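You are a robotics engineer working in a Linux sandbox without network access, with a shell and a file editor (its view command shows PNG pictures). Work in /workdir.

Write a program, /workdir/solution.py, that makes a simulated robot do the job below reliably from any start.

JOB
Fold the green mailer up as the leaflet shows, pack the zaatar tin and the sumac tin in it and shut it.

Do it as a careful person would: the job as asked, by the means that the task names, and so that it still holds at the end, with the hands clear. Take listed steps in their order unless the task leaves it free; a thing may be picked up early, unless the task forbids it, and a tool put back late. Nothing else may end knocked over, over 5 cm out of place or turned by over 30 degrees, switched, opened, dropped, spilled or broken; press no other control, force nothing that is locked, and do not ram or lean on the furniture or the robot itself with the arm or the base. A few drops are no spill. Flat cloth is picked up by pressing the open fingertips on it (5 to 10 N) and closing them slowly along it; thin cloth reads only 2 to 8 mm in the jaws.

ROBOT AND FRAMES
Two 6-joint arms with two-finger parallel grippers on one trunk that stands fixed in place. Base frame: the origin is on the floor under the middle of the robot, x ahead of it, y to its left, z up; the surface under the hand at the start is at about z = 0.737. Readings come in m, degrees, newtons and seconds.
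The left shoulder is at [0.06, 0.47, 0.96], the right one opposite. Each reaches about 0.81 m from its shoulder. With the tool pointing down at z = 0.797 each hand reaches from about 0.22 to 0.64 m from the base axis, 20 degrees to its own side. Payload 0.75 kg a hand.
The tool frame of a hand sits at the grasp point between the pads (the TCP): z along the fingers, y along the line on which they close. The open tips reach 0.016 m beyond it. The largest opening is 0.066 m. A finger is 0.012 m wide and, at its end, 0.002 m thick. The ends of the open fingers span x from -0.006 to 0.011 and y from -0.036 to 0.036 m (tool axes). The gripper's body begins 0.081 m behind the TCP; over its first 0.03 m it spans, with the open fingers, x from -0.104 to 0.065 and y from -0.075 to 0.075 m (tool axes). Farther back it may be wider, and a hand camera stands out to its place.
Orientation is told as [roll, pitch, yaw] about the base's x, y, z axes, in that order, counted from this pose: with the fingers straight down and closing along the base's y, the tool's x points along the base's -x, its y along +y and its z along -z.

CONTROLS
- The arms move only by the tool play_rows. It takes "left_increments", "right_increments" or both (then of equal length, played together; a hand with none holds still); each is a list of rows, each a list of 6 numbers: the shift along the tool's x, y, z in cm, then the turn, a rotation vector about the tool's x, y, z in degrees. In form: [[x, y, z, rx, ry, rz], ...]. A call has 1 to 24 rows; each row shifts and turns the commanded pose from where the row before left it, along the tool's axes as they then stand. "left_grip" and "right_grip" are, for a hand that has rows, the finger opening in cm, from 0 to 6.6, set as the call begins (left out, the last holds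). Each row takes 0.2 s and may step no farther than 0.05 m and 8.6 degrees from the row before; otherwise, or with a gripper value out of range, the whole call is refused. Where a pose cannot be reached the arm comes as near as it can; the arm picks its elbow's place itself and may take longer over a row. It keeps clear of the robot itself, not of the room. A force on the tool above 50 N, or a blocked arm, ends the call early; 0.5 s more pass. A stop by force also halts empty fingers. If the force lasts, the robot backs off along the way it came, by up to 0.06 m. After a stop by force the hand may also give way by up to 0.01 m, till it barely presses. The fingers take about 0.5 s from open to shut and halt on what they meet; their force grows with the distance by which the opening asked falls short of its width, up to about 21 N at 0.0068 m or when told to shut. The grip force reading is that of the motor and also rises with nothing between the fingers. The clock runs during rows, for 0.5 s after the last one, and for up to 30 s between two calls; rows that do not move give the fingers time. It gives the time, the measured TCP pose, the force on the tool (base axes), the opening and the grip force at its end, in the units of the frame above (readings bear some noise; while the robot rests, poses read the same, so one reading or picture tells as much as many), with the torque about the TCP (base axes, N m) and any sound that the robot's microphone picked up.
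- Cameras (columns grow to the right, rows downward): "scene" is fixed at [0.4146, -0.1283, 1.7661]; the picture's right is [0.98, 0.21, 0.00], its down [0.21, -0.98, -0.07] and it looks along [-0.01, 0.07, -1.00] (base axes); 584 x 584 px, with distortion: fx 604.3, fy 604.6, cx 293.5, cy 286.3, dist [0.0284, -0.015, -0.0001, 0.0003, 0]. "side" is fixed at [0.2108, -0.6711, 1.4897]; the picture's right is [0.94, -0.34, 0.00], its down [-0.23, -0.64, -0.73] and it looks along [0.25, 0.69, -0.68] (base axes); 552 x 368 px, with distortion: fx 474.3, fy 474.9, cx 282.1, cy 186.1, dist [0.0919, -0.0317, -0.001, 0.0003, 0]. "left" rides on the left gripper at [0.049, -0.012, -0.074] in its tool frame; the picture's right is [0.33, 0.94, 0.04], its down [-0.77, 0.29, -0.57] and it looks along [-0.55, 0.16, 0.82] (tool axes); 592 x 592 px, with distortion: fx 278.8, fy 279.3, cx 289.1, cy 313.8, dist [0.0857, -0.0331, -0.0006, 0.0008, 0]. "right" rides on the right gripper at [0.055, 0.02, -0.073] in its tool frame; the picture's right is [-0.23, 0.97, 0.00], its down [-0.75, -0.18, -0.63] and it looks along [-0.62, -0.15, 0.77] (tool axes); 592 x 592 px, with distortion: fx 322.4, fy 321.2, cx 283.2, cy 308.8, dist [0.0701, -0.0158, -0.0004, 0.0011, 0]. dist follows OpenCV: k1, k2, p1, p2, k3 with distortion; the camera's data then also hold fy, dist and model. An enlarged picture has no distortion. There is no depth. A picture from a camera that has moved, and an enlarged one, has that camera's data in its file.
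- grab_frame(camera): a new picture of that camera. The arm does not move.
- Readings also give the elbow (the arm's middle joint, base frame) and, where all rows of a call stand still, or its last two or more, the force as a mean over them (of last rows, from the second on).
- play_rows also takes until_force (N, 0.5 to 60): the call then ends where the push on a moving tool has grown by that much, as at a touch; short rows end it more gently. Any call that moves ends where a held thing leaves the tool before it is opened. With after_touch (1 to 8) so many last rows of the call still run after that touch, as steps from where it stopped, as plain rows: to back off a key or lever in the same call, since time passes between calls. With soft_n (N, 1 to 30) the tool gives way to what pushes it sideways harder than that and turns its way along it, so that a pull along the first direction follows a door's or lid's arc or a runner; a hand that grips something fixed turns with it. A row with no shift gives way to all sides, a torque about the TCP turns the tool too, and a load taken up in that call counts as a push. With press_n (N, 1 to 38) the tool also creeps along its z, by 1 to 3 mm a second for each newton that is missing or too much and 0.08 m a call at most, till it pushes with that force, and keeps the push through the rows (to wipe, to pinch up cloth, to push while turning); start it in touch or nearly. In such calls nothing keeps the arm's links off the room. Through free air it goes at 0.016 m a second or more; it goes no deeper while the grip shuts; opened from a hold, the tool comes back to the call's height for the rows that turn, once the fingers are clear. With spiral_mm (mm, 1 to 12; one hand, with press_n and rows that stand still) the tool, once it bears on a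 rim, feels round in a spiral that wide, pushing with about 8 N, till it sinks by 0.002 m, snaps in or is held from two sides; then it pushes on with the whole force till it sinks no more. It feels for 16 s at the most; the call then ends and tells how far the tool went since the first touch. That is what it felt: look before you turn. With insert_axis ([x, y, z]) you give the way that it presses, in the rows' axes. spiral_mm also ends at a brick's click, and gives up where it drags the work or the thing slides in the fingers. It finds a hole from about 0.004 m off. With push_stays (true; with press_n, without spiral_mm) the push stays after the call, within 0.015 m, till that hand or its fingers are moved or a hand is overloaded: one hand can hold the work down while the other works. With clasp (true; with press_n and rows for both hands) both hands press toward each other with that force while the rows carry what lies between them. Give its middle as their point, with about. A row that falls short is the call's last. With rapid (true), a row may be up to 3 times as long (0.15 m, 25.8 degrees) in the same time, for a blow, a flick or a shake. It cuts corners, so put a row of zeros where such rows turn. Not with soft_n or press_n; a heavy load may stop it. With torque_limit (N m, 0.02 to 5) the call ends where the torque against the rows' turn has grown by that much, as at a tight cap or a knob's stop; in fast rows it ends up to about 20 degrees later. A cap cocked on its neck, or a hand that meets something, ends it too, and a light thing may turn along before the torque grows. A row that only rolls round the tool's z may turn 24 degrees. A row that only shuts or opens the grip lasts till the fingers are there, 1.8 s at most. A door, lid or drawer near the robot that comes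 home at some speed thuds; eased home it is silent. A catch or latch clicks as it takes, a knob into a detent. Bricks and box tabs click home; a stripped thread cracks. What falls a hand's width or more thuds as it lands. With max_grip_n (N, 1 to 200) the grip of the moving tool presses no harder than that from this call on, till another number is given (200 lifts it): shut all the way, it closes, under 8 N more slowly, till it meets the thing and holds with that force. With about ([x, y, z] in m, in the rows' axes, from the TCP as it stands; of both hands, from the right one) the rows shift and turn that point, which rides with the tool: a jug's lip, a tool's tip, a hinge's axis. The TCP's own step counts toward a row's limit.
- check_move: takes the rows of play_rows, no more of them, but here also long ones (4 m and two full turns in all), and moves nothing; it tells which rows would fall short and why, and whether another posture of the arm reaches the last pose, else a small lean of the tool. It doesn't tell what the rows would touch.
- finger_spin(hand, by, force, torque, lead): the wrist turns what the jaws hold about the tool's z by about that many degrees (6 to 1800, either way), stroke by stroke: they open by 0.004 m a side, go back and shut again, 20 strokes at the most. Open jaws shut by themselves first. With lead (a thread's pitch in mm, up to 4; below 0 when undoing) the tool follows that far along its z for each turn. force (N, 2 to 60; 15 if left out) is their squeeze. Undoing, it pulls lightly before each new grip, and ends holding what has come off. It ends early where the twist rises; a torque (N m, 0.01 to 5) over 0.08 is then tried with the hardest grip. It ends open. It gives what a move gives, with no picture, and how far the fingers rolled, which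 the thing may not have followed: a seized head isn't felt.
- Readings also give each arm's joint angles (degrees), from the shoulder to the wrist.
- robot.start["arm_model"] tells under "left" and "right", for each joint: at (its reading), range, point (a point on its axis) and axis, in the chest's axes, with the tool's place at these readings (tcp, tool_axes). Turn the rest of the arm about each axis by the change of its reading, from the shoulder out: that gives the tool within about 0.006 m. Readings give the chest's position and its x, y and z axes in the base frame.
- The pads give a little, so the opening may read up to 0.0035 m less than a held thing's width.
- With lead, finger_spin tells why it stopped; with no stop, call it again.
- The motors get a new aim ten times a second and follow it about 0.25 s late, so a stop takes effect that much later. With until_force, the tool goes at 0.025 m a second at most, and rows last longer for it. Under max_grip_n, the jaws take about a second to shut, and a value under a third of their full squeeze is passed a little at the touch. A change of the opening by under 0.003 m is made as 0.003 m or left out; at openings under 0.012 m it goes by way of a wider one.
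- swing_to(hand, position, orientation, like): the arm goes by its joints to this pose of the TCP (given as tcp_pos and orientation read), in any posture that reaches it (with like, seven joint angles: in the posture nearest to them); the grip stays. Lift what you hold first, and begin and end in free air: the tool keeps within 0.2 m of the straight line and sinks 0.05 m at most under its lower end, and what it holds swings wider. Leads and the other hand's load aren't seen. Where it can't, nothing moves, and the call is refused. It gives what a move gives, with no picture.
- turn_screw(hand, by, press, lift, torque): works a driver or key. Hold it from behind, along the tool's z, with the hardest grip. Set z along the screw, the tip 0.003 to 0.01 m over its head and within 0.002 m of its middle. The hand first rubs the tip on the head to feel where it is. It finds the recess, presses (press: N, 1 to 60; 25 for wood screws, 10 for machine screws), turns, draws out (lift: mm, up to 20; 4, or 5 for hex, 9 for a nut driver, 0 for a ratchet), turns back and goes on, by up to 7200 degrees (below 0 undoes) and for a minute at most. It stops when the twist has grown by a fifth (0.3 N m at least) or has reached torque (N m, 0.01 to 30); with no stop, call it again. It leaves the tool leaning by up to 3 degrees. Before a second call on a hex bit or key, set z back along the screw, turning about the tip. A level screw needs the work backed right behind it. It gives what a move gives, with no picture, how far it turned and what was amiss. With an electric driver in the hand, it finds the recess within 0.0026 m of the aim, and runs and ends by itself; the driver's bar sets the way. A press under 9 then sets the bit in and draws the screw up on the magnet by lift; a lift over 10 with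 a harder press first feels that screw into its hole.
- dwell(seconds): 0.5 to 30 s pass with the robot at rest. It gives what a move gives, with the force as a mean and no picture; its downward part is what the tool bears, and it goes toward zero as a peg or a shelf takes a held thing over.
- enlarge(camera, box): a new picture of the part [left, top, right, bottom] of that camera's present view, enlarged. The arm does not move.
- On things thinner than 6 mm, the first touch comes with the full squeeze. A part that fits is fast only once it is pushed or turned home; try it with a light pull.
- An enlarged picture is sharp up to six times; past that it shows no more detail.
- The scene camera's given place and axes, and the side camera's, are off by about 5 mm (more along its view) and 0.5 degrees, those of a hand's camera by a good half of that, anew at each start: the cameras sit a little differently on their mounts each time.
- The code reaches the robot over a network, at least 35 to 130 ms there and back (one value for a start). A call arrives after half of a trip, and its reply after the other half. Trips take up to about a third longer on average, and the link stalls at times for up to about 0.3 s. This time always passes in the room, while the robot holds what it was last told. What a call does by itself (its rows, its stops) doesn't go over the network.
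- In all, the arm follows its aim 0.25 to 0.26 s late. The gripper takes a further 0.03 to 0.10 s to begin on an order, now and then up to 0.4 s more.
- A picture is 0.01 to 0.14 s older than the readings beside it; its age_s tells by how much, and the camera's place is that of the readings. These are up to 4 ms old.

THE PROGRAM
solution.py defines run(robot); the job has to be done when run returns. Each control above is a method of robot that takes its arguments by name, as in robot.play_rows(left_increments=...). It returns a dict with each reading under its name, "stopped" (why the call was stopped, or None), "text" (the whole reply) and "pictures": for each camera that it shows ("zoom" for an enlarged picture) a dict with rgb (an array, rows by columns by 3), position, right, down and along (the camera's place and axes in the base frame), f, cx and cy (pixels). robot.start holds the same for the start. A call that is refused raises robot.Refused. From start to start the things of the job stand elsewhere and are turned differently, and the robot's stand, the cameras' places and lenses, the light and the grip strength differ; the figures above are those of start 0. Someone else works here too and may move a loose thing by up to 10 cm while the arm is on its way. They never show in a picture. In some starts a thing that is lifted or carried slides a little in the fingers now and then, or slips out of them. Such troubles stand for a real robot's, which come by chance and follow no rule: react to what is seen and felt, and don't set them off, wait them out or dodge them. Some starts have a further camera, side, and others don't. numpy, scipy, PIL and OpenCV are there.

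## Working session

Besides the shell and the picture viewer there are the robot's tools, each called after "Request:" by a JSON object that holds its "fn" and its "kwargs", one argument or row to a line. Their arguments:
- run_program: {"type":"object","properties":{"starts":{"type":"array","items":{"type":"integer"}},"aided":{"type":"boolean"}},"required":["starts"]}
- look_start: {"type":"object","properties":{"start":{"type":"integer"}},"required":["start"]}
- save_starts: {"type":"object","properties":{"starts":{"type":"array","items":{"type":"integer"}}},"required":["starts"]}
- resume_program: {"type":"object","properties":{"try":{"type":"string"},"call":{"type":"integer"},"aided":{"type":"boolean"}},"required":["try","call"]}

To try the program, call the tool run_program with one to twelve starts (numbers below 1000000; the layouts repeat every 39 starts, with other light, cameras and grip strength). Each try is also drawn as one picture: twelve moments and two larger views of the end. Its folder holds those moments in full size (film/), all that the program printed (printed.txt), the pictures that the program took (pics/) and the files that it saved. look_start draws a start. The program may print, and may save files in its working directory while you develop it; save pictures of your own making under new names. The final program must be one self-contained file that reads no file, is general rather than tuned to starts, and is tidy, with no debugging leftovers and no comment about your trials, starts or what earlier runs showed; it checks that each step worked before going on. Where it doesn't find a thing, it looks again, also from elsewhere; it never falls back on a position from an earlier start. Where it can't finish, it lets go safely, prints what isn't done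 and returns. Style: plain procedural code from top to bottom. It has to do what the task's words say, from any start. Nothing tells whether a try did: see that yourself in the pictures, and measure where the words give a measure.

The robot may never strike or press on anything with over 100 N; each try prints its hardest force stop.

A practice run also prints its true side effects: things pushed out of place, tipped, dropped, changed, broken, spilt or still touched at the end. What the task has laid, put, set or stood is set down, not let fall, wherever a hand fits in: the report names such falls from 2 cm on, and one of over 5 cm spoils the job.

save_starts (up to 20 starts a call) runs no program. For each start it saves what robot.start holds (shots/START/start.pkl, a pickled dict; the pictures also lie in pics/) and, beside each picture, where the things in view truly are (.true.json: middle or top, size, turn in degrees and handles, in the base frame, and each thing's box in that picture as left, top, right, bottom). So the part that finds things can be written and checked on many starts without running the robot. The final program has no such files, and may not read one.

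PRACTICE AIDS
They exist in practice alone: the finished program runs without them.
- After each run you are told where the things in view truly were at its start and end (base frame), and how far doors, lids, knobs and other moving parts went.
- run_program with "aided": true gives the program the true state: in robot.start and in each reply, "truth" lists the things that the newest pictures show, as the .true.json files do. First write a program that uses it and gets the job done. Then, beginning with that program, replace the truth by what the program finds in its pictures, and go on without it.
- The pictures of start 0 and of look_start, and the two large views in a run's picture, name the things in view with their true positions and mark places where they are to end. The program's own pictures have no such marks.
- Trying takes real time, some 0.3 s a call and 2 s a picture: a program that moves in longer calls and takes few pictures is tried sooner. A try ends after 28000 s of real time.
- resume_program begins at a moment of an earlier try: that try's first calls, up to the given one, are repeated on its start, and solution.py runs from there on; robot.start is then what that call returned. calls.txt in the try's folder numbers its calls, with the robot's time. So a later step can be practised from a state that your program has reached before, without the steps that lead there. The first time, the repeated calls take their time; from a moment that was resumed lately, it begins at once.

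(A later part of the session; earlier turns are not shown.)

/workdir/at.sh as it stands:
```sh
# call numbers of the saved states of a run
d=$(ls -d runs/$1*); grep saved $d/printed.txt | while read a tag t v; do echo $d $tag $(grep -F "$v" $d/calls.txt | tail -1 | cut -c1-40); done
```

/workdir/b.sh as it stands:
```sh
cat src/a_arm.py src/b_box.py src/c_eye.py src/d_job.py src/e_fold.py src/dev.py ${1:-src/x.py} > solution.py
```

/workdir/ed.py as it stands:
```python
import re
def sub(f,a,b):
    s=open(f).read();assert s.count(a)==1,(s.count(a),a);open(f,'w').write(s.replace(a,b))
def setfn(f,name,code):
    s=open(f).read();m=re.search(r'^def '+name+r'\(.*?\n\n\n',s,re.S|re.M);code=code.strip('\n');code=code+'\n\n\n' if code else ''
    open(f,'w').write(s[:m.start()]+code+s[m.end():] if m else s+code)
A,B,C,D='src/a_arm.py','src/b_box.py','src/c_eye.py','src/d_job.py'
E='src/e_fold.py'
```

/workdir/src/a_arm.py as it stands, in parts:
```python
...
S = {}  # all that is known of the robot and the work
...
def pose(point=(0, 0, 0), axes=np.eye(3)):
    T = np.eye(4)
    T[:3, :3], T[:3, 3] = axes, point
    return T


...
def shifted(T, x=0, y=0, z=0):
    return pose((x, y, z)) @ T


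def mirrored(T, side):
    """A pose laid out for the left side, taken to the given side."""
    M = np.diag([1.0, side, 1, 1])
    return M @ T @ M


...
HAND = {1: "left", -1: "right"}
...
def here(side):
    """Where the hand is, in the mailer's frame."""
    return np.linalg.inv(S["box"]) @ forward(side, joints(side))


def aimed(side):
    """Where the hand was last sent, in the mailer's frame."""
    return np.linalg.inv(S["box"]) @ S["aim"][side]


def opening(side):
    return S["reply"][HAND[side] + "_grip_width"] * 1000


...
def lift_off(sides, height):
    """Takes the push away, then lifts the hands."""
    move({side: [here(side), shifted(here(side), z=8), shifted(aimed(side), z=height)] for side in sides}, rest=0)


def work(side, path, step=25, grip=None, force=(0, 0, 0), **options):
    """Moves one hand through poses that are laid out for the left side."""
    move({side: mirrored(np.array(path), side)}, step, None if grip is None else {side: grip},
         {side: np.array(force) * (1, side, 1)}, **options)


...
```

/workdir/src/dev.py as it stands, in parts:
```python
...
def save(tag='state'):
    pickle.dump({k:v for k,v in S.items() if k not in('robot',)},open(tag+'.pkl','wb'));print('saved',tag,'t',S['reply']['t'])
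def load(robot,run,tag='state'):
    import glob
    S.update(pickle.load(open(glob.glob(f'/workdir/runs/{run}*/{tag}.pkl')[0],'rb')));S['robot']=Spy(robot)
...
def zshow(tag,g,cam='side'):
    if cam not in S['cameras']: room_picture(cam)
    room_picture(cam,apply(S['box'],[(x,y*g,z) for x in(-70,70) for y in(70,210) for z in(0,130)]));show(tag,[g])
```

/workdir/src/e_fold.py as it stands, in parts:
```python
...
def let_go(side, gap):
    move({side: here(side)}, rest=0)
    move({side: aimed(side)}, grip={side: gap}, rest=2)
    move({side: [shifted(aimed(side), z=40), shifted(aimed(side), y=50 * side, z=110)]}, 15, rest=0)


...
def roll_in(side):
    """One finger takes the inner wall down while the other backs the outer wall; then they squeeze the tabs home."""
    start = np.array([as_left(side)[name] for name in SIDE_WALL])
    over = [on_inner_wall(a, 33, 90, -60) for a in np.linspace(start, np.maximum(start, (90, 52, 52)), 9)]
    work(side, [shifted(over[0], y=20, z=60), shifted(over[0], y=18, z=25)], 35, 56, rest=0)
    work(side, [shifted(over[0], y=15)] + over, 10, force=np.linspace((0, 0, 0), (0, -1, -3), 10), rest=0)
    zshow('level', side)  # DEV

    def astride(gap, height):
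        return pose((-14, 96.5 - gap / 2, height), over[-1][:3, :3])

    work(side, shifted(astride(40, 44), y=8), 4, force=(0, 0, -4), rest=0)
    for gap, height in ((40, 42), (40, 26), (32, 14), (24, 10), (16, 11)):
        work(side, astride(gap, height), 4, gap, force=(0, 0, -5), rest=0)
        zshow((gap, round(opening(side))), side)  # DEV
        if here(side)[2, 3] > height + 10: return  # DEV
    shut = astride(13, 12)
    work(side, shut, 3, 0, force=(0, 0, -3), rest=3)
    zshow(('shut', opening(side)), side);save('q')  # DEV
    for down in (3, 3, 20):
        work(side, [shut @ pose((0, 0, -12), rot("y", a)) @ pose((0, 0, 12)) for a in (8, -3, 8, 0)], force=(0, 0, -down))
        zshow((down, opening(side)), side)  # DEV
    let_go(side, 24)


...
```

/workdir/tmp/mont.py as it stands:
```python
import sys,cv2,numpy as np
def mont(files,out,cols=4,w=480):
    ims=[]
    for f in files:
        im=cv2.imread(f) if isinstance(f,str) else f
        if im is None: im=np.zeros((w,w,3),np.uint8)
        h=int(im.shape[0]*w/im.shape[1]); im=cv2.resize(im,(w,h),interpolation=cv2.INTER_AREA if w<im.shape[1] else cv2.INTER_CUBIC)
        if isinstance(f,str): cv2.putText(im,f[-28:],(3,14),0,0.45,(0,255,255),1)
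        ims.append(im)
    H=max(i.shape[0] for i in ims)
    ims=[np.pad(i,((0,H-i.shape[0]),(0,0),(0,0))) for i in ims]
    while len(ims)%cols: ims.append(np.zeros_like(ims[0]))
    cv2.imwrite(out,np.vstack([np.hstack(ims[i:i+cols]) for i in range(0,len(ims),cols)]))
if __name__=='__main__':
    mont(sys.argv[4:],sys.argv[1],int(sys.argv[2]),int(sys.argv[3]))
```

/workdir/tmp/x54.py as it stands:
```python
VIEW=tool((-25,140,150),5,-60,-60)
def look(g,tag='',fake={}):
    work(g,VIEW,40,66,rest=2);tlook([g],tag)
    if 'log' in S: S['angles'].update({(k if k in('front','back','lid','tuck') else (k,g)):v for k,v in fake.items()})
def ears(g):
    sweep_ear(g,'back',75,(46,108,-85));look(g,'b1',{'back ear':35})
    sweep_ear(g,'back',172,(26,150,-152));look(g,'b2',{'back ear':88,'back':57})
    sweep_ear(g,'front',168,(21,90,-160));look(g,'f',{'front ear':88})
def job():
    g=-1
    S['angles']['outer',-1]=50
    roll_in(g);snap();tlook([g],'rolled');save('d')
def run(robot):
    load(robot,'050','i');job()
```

Request:
{"fn": "resume_program", "kwargs": {
  "try": "054_start27",
  "call": 465,
  "aided": true
}}

```text
start 27: the program ran to its end; ended at 560 s after 22 calls; force stops 0; side effects: parcel left front ear is still touched; parcel left back ear is still touched; picture: runs/055_start27/film.png
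truly, at the start (base frame, m): green mailer middle [0.327, -0.068, 0.741], turned -85.0 degrees; zaatar tin middle [0.282, 0.284, 0.764], turned -113.0 degrees; green mailer inside top [0.331, -0.067, 0.742], turned -85.0 degrees; sumac tin middle [0.355, 0.295, 0.764], turned 153.0 degrees; green mailer front wall middle [0.241, -0.075, 0.741], turned to 0.0 degrees (shut 90.0, open 0.0); narrow beech board middle [0.328, 0.286, 0.744], turned 80.0 degrees; green mailer left outer wall middle [0.317, 0.053, 0.741], turned to -0.0 degrees (shut 90.0, open 0.0); green mailer left front ear middle [0.233, 0.041, 0.741], turned to -0.0 degrees (shut 90.0, open 0.0); green mailer back wall middle [0.414, -0.061, 0.741], turned to -0.0 degrees (shut 90.0, open 0.0); green mailer left wall top middle [0.315, 0.084, 0.741], turned to 0.0 degrees (shut 90.0, open 0.0); green mailer right front ear middle [0.252, -0.19, 0.741], turned to -0.0 degrees (shut 90.0, open 0.0); green mailer right outer wall middle [0.337, -0.188, 0.741], turned to -0.0 degrees (shut 90.0, open 0.0); green mailer left back ear middle [0.403, 0.055, 0.741], turned to 0.0 degrees (shut 90.0, open 0.0); green mailer left inner wall middle [0.312, 0.114, 0.741], turned to 0.0 degrees (shut 90.0, open 0.0); green mailer right wall top middle [0.34, -0.219, 0.741], turned to 0.0 degrees (shut 90.0, open 0.0); green mailer right back ear middle [0.422, -0.176, 0.741], turned to 0.0 degrees (shut 90.0, open 0.0)
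truly, at the end (base frame, m): green mailer middle [0.384, 0.007, 0.741], turned -91.0 degrees; zaatar tin middle [0.282, 0.286, 0.764], turned -111.0 degrees; green mailer inside top [0.388, 0.007, 0.742], turned -91.0 degrees; sumac tin middle [0.355, 0.298, 0.764], turned 155.0 degrees; green mailer left back ear middle [0.418, 0.092, 0.767], turned to 99.8 degrees (shut 90.0, open 0.0); green mailer left front ear middle [0.352, 0.097, 0.767], turned to 90.6 degrees (shut 90.0, open 0.0); green mailer left outer wall middle [0.386, 0.128, 0.741], turned to 0.3 degrees (shut 90.0, open 0.0); green mailer left lid wing middle [0.44, 0.108, 0.855], turned to 0.0 degrees (shut 90.0, open 0.0); green mailer right lid wing middle [0.436, -0.096, 0.855], turned to 1.3 degrees (shut 90.0, open 0.0); green mailer right wall top middle [0.382, -0.083, 0.797], turned to 74.5 degrees (shut 90.0, open 0.0); green mailer left wall top middle [0.386, 0.159, 0.741], turned to -0.2 degrees (shut 90.0, open 0.0); green mailer back wall middle [0.442, 0.006, 0.768], turned to 90.7 degrees (shut 90.0, open 0.0); green mailer front wall middle [0.325, 0.008, 0.768], turned to 90.3 degrees (shut 90.0, open 0.0); green mailer lid middle [0.438, 0.006, 0.853], turned to 2.8 degrees (shut 90.0, open 0.0); green mailer right outer wall middle [0.382, -0.087, 0.768], turned to 89.7 degrees (shut 90.0, open 0.0); green mailer right inner wall middle [0.382, -0.08, 0.77], turned to 104.5 degrees (shut 90.0, open 0.0)
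truly, parts that move: green mailer front wall turns from 90 (shut) to 0 (open) degrees: 0 at the start, 0 to 90.3 on the way, 90.3 at the end; green mailer left outer wall turns from 90 (shut) to 0 (open) degrees: -0 at the start, -0 to 0.5 on the way, 0.3 at the end; green mailer left front ear turns from 90 (shut) to 0 (open) degrees: -0 at the start, -0 to 90.6 on the way, 90.6 at the end; green mailer back wall turns from 90 (shut) to 0 (open) degrees: -0 at the start, -0 to 90.7 on the way, 90.7 at the end; green mailer left wall top turns from 90 (shut) to 0 (open) degrees: 0 at the start, -0.2 to 0 on the way, -0.2 at the end; green mailer right front ear turns from 90 (shut) to 0 (open) degrees: -0 at the start, -0 to 90.1 on the way, 89.5 at the end; green mailer right outer wall turns from 90 (shut) to 0 (open) degrees: -0 at the start, -0 to 90 on the way, 89.7 at the end; green mailer left back ear turns from 90 (shut) to 0 (open) degrees: 0 at the start, 0 to 99.8 on the way, 99.8 at the end
(12, 20, 8.4, 17.6) Re[-2,1,-1]F[-1,0,22]  topR=70
(12, 32, 8.4, 18.7) Re[-2,1,-1]F[5,4,18]  topR=72 innerR=108
(8, 32, 8.4, 18.8) Re[-2,1,-1]F[5,4,17] 
(8, 42, 8.4, 19.0) Re[-2,1,-1]F[7,5,22]  topR=74 innerR=106
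(5, 42, 8.4, 18.7) Re[-2,1,-1]F[7,6,22] 
end Re[2,1,0]F[4,6,-2]  innerR=104
```

```bash
cd /workdir && cat > src/x.py <<'E'
def run(robot):
    load(robot,'054','q');g=-1;T=mirrored(aimed(g),g)
    for n,f in ((6,15),(6,30),(6,42)):
        work(g,shifted(T,z=-3),3,n,force=(0,0,-f),rest=3)
        zshow((n,f,opening(g),S['reply']['right_gripper_force']),g)
    work(g,shifted(T,z=-3),3,force=(0,0,-8))
    work(g,T,3,24,rest=2);work(g,shifted(T,z=65),15);zshow('up',g);save('u')
    P=pose((-10,87.5,58),T[:3,:3])
    work(g,shifted(P,z=15),10,0,rest=2)
    for f in (10,20,30,40,48):
        work(g,P,5,force=(0,0,-f));zshow(f,g)
    lift_off([g],60);zshow('end',g);save('e')
E
sh b.sh
```

```text
(no output)
```

Request:
{"fn": "resume_program", "kwargs": {
  "try": "054_start27",
  "call": 465,
  "aided": true
}}

```text
start 27: the program ran to its end; ended at 567 s after 36 calls; force stops 0; side effects: parcel left front ear is still touched; parcel left back ear is still touched; picture: runs/056_start27/film.png
truly, at the start (base frame, m): green mailer middle [0.327, -0.068, 0.741], turned -85.0 degrees; zaatar tin middle [0.282, 0.284, 0.764], turned -113.0 degrees; green mailer inside top [0.331, -0.067, 0.742], turned -85.0 degrees; sumac tin middle [0.355, 0.295, 0.764], turned 153.0 degrees; green mailer front wall middle [0.241, -0.075, 0.741], turned to 0.0 degrees (shut 90.0, open 0.0); narrow beech board middle [0.328, 0.286, 0.744], turned 80.0 degrees; green mailer left outer wall middle [0.317, 0.053, 0.741], turned to -0.0 degrees (shut 90.0, open 0.0); green mailer left front ear middle [0.233, 0.041, 0.741], turned to -0.0 degrees (shut 90.0, open 0.0); green mailer back wall middle [0.414, -0.061, 0.741], turned to -0.0 degrees (shut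 90.0, open 0.0); green mailer left wall top middle [0.315, 0.084, 0.741], turned to 0.0 degrees (shut 90.0, open 0.0); green mailer right front ear middle [0.252, -0.19, 0.741], turned to -0.0 degrees (shut 90.0, open 0.0); green mailer right outer wall middle [0.337, -0.188, 0.741], turned to -0.0 degrees (shut 90.0, open 0.0); green mailer left back ear middle [0.403, 0.055, 0.741], turned to 0.0 degrees (shut 90.0, open 0.0); green mailer left inner wall middle [0.312, 0.114, 0.741], turned to 0.0 degrees (shut 90.0, open 0.0); green mailer right wall top middle [0.34, -0.219, 0.741], turned to 0.0 degrees (shut 90.0, open 0.0); green mailer right back ear middle [0.422, -0.176, 0.741], turned to 0.0 degrees (shut 90.0, open 0.0)
truly, at the end (base frame, m): green mailer middle [0.383, 0.006, 0.741], turned -91.0 degrees; zaatar tin middle [0.282, 0.286, 0.764], turned -111.0 degrees; green mailer inside top [0.387, 0.006, 0.742], turned -91.0 degrees; sumac tin middle [0.355, 0.298, 0.764], turned 155.0 degrees; green mailer left back ear middle [0.418, 0.092, 0.767], turned to 99.0 degrees (shut 90.0, open 0.0); green mailer left front ear middle [0.352, 0.097, 0.767], turned to 89.9 degrees (shut 90.0, open 0.0); green mailer left outer wall middle [0.386, 0.127, 0.741], turned to 0.1 degrees (shut 90.0, open 0.0); green mailer right lid wing middle [0.436, -0.097, 0.855], turned to 1.3 degrees (shut 90.0, open 0.0); green mailer right wall top middle [0.382, -0.084, 0.795], turned to 95.0 degrees (shut 90.0, open 0.0); green mailer left lid wing middle [0.44, 0.108, 0.855], turned to 0.0 degrees (shut 90.0, open 0.0); green mailer left wall top middle [0.386, 0.158, 0.741], turned to -0.2 degrees (shut 90.0, open 0.0); green mailer back wall middle [0.442,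 0.005, 0.768], turned to 90.6 degrees (shut 90.0, open 0.0); green mailer front wall middle [0.325, 0.007, 0.768], turned to 90.4 degrees (shut 90.0, open 0.0); green mailer right outer wall middle [0.382, -0.087, 0.768], turned to 89.6 degrees (shut 90.0, open 0.0); green mailer right inner wall middle [0.382, -0.08, 0.768], turned to 85.4 degrees (shut 90.0, open 0.0); green mailer lid middle [0.438, 0.005, 0.853], turned to 2.8 degrees (shut 90.0, open 0.0)
truly, parts that move: green mailer front wall turns from 90 (shut) to 0 (open) degrees: 0 at the start, 0 to 90.4 on the way, 90.4 at the end; green mailer left outer wall turns from 90 (shut) to 0 (open) degrees: -0 at the start, -0 to 0.1 on the way, 0.1 at the end; green mailer left front ear turns from 90 (shut) to 0 (open) degrees: -0 at the start, -0 to 89.9 on the way, 89.9 at the end; green mailer back wall turns from 90 (shut) to 0 (open) degrees: -0 at the start, -0 to 90.6 on the way, 90.6 at the end; green mailer left wall top turns from 90 (shut) to 0 (open) degrees: 0 at the start, -0.2 to 0 on the way, -0.2 at the end; green mailer right front ear turns from 90 (shut) to 0 (open) degrees: -0 at the start, -0 to -0 on the way, -0 at the end; green mailer right outer wall turns from 90 (shut) to 0 (open) degrees: -0 at the start, -0 to 90.5 on the way, 89.6 at the end; green mailer left back ear turns from 90 (shut) to 0 (open) degrees: 0 at the start, 0 to 99 on the way, 99 at the end
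(6, 15, 8.4, 17.6) Re[-2,1,0]F[-1,0,18] 
(6, 30, 8.4, 18.7) Re[-2,1,-1]F[4,5,17] 
(6, 42, 8.4, 18.7) Re[-2,1,-1]F[6,4,23]  topR=73 innerR=107
up Re[1,2,-2]F[0,0,-5] box[-1,4,1,1,0] innerR=106
saved u t 555.3
SOUND {'heard': 'click, click'}
10 Re[-3,2,0]F[-1,0,16]  topR=82 innerR=98 heard: click, click
20 Re[-3,1,0]F[0,0,11] 
30 Re[-3,2,-1]F[-1,-5,27]  topR=95 innerR=86
40 Re[-3,1,-1]F[7,7,26] 
48 Re[-3,1,-1]F[9,7,32] 
end Re[0,3,0]F[0,0,-4] box[-2,4,1,1,0]
saved e t 566.7
```

```bash
cd /workdir && sh at.sh 056 && python - <<'E'
from ed import *
s=open(E).read();i=s.index("    shut = astride(13, 12)");j=s.index("    let_go(side, 24)",i)+len("    let_go(side, 24)\n")
open(E,'w').write(s[:i]+'''    work(side, astride(13, 14), 3, 7, force=(0, 0, -3), rest=3)
    zshow(('shut', opening(side),S['reply'][HAND[side]+'_gripper_force']), side)  # DEV
    for z,down in ((10,15),(7,28),(6,38)):
        work(side, astride(13, z), 3, force=(0, 0, -down))
        zshow((down, opening(side),round(here(side)[2,3])), side)  # DEV
    work(side, astride(13, 8), force=(0, 0, -3), rest=0)
    work(side, astride(13, 8), grip=24, rest=2)
    work(side, astride(13, 75), 15, rest=0)
    zshow('up', side)  # DEV
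    work(side, astride(18, 72), 10, 0, rest=2)
    work(side, [astride(18, 59)] * 2, 5, force=[(0, 0, -4), (0, 0, -22)], rest=2)
    zshow('pressed', side)  # DEV
    lift_off([side], 60)
'''+s[j:])
E
cp tmp/x54.py src/x.py; sh b.sh
```

```text
runs/056_start27 u 480 555.3 s play_rows
runs/056_start27 e 500 566.7 s play_rows
```

Request:
{"fn": "resume_program", "kwargs": {
  "try": "050_start27",
  "call": 441,
  "aided": true
}}

```text
start 27: the program ran to its end; ended at 561 s after 52 calls; force stops 0; side effects: parcel left front ear is still touched; parcel left back ear is still touched; picture: runs/057_start27/film.png
truly, at the start (base frame, m): green mailer middle [0.327, -0.068, 0.741], turned -85.0 degrees; zaatar tin middle [0.282, 0.284, 0.764], turned -113.0 degrees; green mailer inside top [0.331, -0.067, 0.742], turned -85.0 degrees; sumac tin middle [0.355, 0.295, 0.764], turned 153.0 degrees; green mailer front wall middle [0.241, -0.075, 0.741], turned to 0.0 degrees (shut 90.0, open 0.0); narrow beech board middle [0.328, 0.286, 0.744], turned 80.0 degrees; green mailer left outer wall middle [0.317, 0.053, 0.741], turned to -0.0 degrees (shut 90.0, open 0.0); green mailer left front ear middle [0.233, 0.041, 0.741], turned to -0.0 degrees (shut 90.0, open 0.0); green mailer back wall middle [0.414, -0.061, 0.741], turned to -0.0 degrees (shut 90.0, open 0.0); green mailer left wall top middle [0.315, 0.084, 0.741], turned to 0.0 degrees (shut 90.0, open 0.0); green mailer right front ear middle [0.252, -0.19, 0.741], turned to -0.0 degrees (shut 90.0, open 0.0); green mailer right outer wall middle [0.337, -0.188, 0.741], turned to -0.0 degrees (shut 90.0, open 0.0); green mailer left back ear middle [0.403, 0.055, 0.741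], turned to 0.0 degrees (shut 90.0, open 0.0); green mailer left inner wall middle [0.312, 0.114, 0.741], turned to 0.0 degrees (shut 90.0, open 0.0); green mailer right wall top middle [0.34, -0.219, 0.741], turned to 0.0 degrees (shut 90.0, open 0.0); green mailer right back ear middle [0.422, -0.176, 0.741], turned to 0.0 degrees (shut 90.0, open 0.0)
truly, at the end (base frame, m): green mailer middle [0.384, 0.006, 0.741], turned -91.0 degrees; zaatar tin middle [0.282, 0.286, 0.764], turned -111.0 degrees; green mailer inside top [0.388, 0.006, 0.742], turned -91.0 degrees; sumac tin middle [0.355, 0.298, 0.764], turned 155.0 degrees; green mailer left back ear middle [0.418, 0.092, 0.767], turned to 98.5 degrees (shut 90.0, open 0.0); green mailer left front ear middle [0.352, 0.097, 0.767], turned to 89.5 degrees (shut 90.0, open 0.0); green mailer left outer wall middle [0.386, 0.127, 0.741], turned to 0.1 degrees (shut 90.0, open 0.0); green mailer right lid wing middle [0.436, -0.097, 0.855], turned to 1.3 degrees (shut 90.0, open 0.0); green mailer right wall top middle [0.382, -0.084, 0.796], turned to 90.5 degrees (shut 90.0, open 0.0); green mailer left lid wing middle [0.44, 0.107, 0.855], turned to 0.0 degrees (shut 90.0, open 0.0); green mailer left wall top middle [0.386, 0.158, 0.741], turned to -0.2 degrees (shut 90.0, open 0.0); green mailer back wall middle [0.442, 0.005, 0.768], turned to 90.7 degrees (shut 90.0, open 0.0); green mailer front wall middle [0.325, 0.007, 0.768], turned to 90.3 degrees (shut 90.0, open 0.0); green mailer right inner wall middle [0.382, -0.08, 0.769], turned to 88.8 degrees (shut 90.0, open 0.0); green mailer right outer wall middle [0.382, -0.087, 0.768], turned to 89.5 degrees (shut 90.0, open 0.0); green mailer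 lid middle [0.438, 0.005, 0.853], turned to 2.8 degrees (shut 90.0, open 0.0)
truly, parts that move: green mailer front wall turns from 90 (shut) to 0 (open) degrees: 0 at the start, 0 to 90.3 on the way, 90.3 at the end; green mailer left outer wall turns from 90 (shut) to 0 (open) degrees: -0 at the start, -0 to 0.1 on the way, 0.1 at the end; green mailer left front ear turns from 90 (shut) to 0 (open) degrees: -0 at the start, -0 to 89.5 on the way, 89.5 at the end; green mailer back wall turns from 90 (shut) to 0 (open) degrees: -0 at the start, -0 to 90.7 on the way, 90.7 at the end; green mailer left wall top turns from 90 (shut) to 0 (open) degrees: 0 at the start, -0.2 to 0 on the way, -0.2 at the end; green mailer right front ear turns from 90 (shut) to 0 (open) degrees: -0 at the start, -0 to 90 on the way, 89.5 at the end; green mailer right outer wall turns from 90 (shut) to 0 (open) degrees: -0 at the start, -0 to 90 on the way, 89.5 at the end; green mailer left back ear turns from 90 (shut) to 0 (open) degrees: 0 at the start, 0 to 98.5 on the way, 98.5 at the end
level Re[-1,2,-2]F[-5,-8,1]  outerR=78 topR=60 innerR=56
(40, 40) Re[-2,-1,-4]F[-5,-8,3]  bearL=98 outerR=88 innerR=68
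(40, 40) Re[-2,0,-3]F[1,2,4]  outerR=86 topR=71 innerR=72
(32, 32) Re[-3,0,-3]F[1,2,4]  outerR=88 topR=79 innerR=78
(24, 24) Re[-2,1,-1]F[3,6,0]  topR=82 innerR=82
(16, 17) Re[-2,2,-2]F[4,7,-1]  outerR=89 topR=75 innerR=96
('shut', 8.4, 19.6) Re[-2,0,-5]F[5,10,-5]  fearL=89 outerR=90 topR=69 innerR=111
(15, 8.4, 9) Re[-2,0,-1]F[0,0,19] 
(28, 8.4, 8) Re[-2,1,1]F[-3,-5,32]  topR=72 innerR=108
(38, 8.4, 8) Re[-2,1,2]F[0,-4,37]  topR=77 innerR=104
up Re[1,2,-1]F[0,1,-4]  topR=78 innerR=101
SOUND {'heard': 'click, click'}
pressed Re[-1,2,-2]F[5,6,20]  topR=91 innerR=89 heard: click, click
 Re[0,4,-1]F[0,1,-5] 
LOOK rolled bearL=98 outerR=90 topR=90 innerR=89 ([0, 0, 0], 0)
saved d t 560.3
```

```bash
cd /workdir && sh at.sh 057; cat tmp/top.py; ls shots/0 shots/0/pics; python - <<'E'
import json,numpy as np
for s in range(39):
    T=json.load(open(f'shots/{s}/pics/000_scene.true.json'))
    T=T if isinstance(T,list) else T.get('things',T)
    d={t['name']:t for t in T}
    if s==0: print(d['narrow beech board'],d['zaatar tin'],[k for k in d])
    f=lambda k:(f"{d[k]['centre'][0]*1000:.0f},{d[k]['centre'][1]*1000:.0f}" if k in d else '-')
    b=[k for k in d if 'board' in k];b=b[0] if b else None
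    print(s,f('green mailer'),round(d['green mailer']['yaw']+90),'|',f(b),b and (d[b]['yaw'],[round(v*1000) for v in d[b]['size']]),'|',f('zaatar tin'),f('sumac tin'),[k for k in d if not any(w in k for w in('mailer','zaatar','sumac','narrow beech'))])
E
```

```text
runs/057_start27 d 489 560.3 s play_rows
import pickle,sys,json
sys.path[:0]=['dev','tmp']
from vis0 import *
from mont import mont
ims=[]
for s in range(39):
    st=pickle.load(open(f'shots/{s}/start.pkl','rb'));c=st['pictures']['scene']
    tr=json.load(open(f'shots/{s}/pics/000_scene.true.json'))['things'];m=[t for t in tr if t['name']=='green mailer'][0]
    k=300;X,Y=np.meshgrid(.9-np.arange(int(.8*k))/k,.55-np.arange(int(1.25*k))/k,indexing='ij')
    p=proj(c,campose(c),np.stack([X,Y,X*0+m['centre'][2]],-1)).astype('f')
    im=cv2.remap(c['rgb'][...,::-1],p[...,0],p[...,1],cv2.INTER_LINEAR);im=np.clip(im*(220/np.percentile(im,98)),0,255).astype('u1')
    cv2.drawMarker(im,(int(.55*k),int((.9-.38)*k)),(0,0,255),0,14,1);cv2.putText(im,str(s),(3,20),0,.7,(0,255,255),2);ims.append(im)
mont(ims[:20],'tmp/m.png',4,375);mont(ims[20:],'tmp/m2.png',4,375)
shots/0:
pics
start.pkl

shots/0/pics:
000_left.json
000_left.png
000_left.true.json
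000_right.json
000_right.png
000_right.true.json
000_scene.json
000_scene.png
000_scene.true.json
000_side.json
000_side.png
000_side.true.json
{'name': 'narrow beech board', 'centre': [0.412, 0.132, 0.741], 'size': [0.106, 0.204, 0.01], 'yaw': -78.0, 'tilt': 0, 'foot_top_z': [0.737, 0.746], 'box': [257, 146, 377, 208]} {'name': 'zaatar tin', 'centre': [0.451, 0.133, 0.761], 'size': [0.052, 0.052, 0.03], 'yaw': -29.0, 'tilt': 0, 'foot_top_z': [0.746, 0.776], 'box': [325, 161, 357, 195]} ['green mailer', 'zaatar tin', 'green mailer inside', 'sumac tin', 'narrow beech board', 'green mailer left inner wall', 'green mailer left wall top', 'green mailer left outer wall', 'green mailer left front ear', 'green mailer left back ear', 'green mailer right outer wall', 'green mailer right front ear', 'green mailer right wall top', 'green mailer front wall', 'green mailer right inner wall', 'green mailer right back ear']
0 394,-146 -2 | 412,132 (-78.0, [106, 204, 10]) | 451,133 351,147 []
1 263,-118 -2 | 360,198 (-114.0, [117, 195, 10]) | 398,187 328,200 []
2 238,-83 13 | 324,178 (-97.0, [102, 226, 10]) | 281,164 377,149 []
3 335,-135 -4 | 435,166 (59.0, [112, 221, 10]) | 399,180 464,149 []
4 334,-160 -17 | - None | 521,81 440,149 []
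5 318,-140 -9 | 474,146 (-106.0, [107, 227, 9]) | 408,142 508,140 []
6 332,-193 14 | 381,155 (-86.0, [111, 225, 10]) | 326,139 442,179 []
7 296,-164 28 | 346,138 (-85.0, [115, 209, 11]) | 290,142 377,143 []
8 246,-161 -15 | 403,137 (-122.0, [111, 205, 10]) | 456,115 376,161 []
9 274,-244 -9 | 376,82 (-111.0, [108, 212, 10]) | 331,87 432,82 []
10 312,-228 3 | 365,133 (-118.0, [117, 218, 10]) | 421,118 310,145 []
11 341,-102 -17 | 415,178 (-93.0, [111, 199, 9]) | 439,183 350,179 []
12 337,-210 -10 | 329,125 (-93.0, [105, 207, 10]) | 388,109 289,133 []
13 345,-273 5 | 383,55 (-85.0, [103, 203, 10]) | 430,32 327,77 []
14 316,-231 6 | 376,86 (-95.0, [118, 221, 11]) | 403,87 327,116 []
15 354,-96 4 | 353,195 (-70.0, [105, 201, 9]) | 302,198 379,204 []
16 308,-166 8 | 356,206 (60.0, [109, 214, 10]) | 387,200 305,242 []
17 304,20 41 | 270,296 (-80.0, [116, 210, 10]) | 228,294 294,312 ['lunch carrier frame']
18 299,-174 17 | 350,128 (-73.0, [113, 204, 10]) | 313,95 377,143 []
19 377,-246 2 | 433,36 (-88.0, [110, 218, 10]) | 357,44 460,23 []
20 361,-73 16 | 379,214 (-80.0, [118, 204, 10]) | 333,196 404,236 []
21 335,-129 8 | 383,209 (-86.0, [110, 215, 9]) | 322,227 443,224 []
22 337,-294 -6 | 416,7 (-79.0, [112, 215, 10]) | 349,-23 458,-5 []
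23 267,-259 -28 | 351,53 (120.0, [111, 222, 10]) | 306,48 377,65 []
24 341,-36 51 | 243,253 (-25.0, [116, 213, 10]) | 260,318 225,217 ['spray bottle']
25 333,-141 30 | 303,146 (-86.0, [119, 212, 10]) | 256,134 358,126 []
26 364,-183 17 | 369,148 (-82.0, [109, 215, 10]) | 329,127 410,133 []
27 327,-68 5 | 328,286 (80.0, [114, 203, 10]) | 282,284 355,295 []
28 297,-265 12 | 387,0 (-97.0, [118, 209, 10]) | 413,-4 344,-5 []
29 263,-263 7 | 337,112 (-81.0, [110, 214, 10]) | 393,93 301,92 []
30 329,-273 -13 | - None | 321,85 425,53 []
31 277,-259 -1 | 372,28 (-104.0, [114, 206, 10]) | 427,-12 329,60 []
32 320,-71 2 | 340,245 (-74.0, [112, 199, 10]) | 363,271 301,223 []
33 305,-340 -10 | 377,-19 (164.0, [111, 221, 11]) | 368,38 367,-50 []
34 325,-253 -22 | 338,67 (-90.0, [118, 218, 10]) | 282,44 399,42 []
35 304,-214 25 | 357,82 (-90.0, [117, 205, 10]) | 402,98 302,74 []
36 366,-146 -11 | - None | 288,121 379,124 []
37 391,-220 -29 | 355,98 (-94.0, [107, 220, 11]) | 309,93 395,105 []
38 322,-230 -11 | 338,54 (-102.0, [107, 220, 10]) | 296,68 404,47 []
```

```bash
cd /workdir && python tmp/top.py
```

```text
(no output)
```

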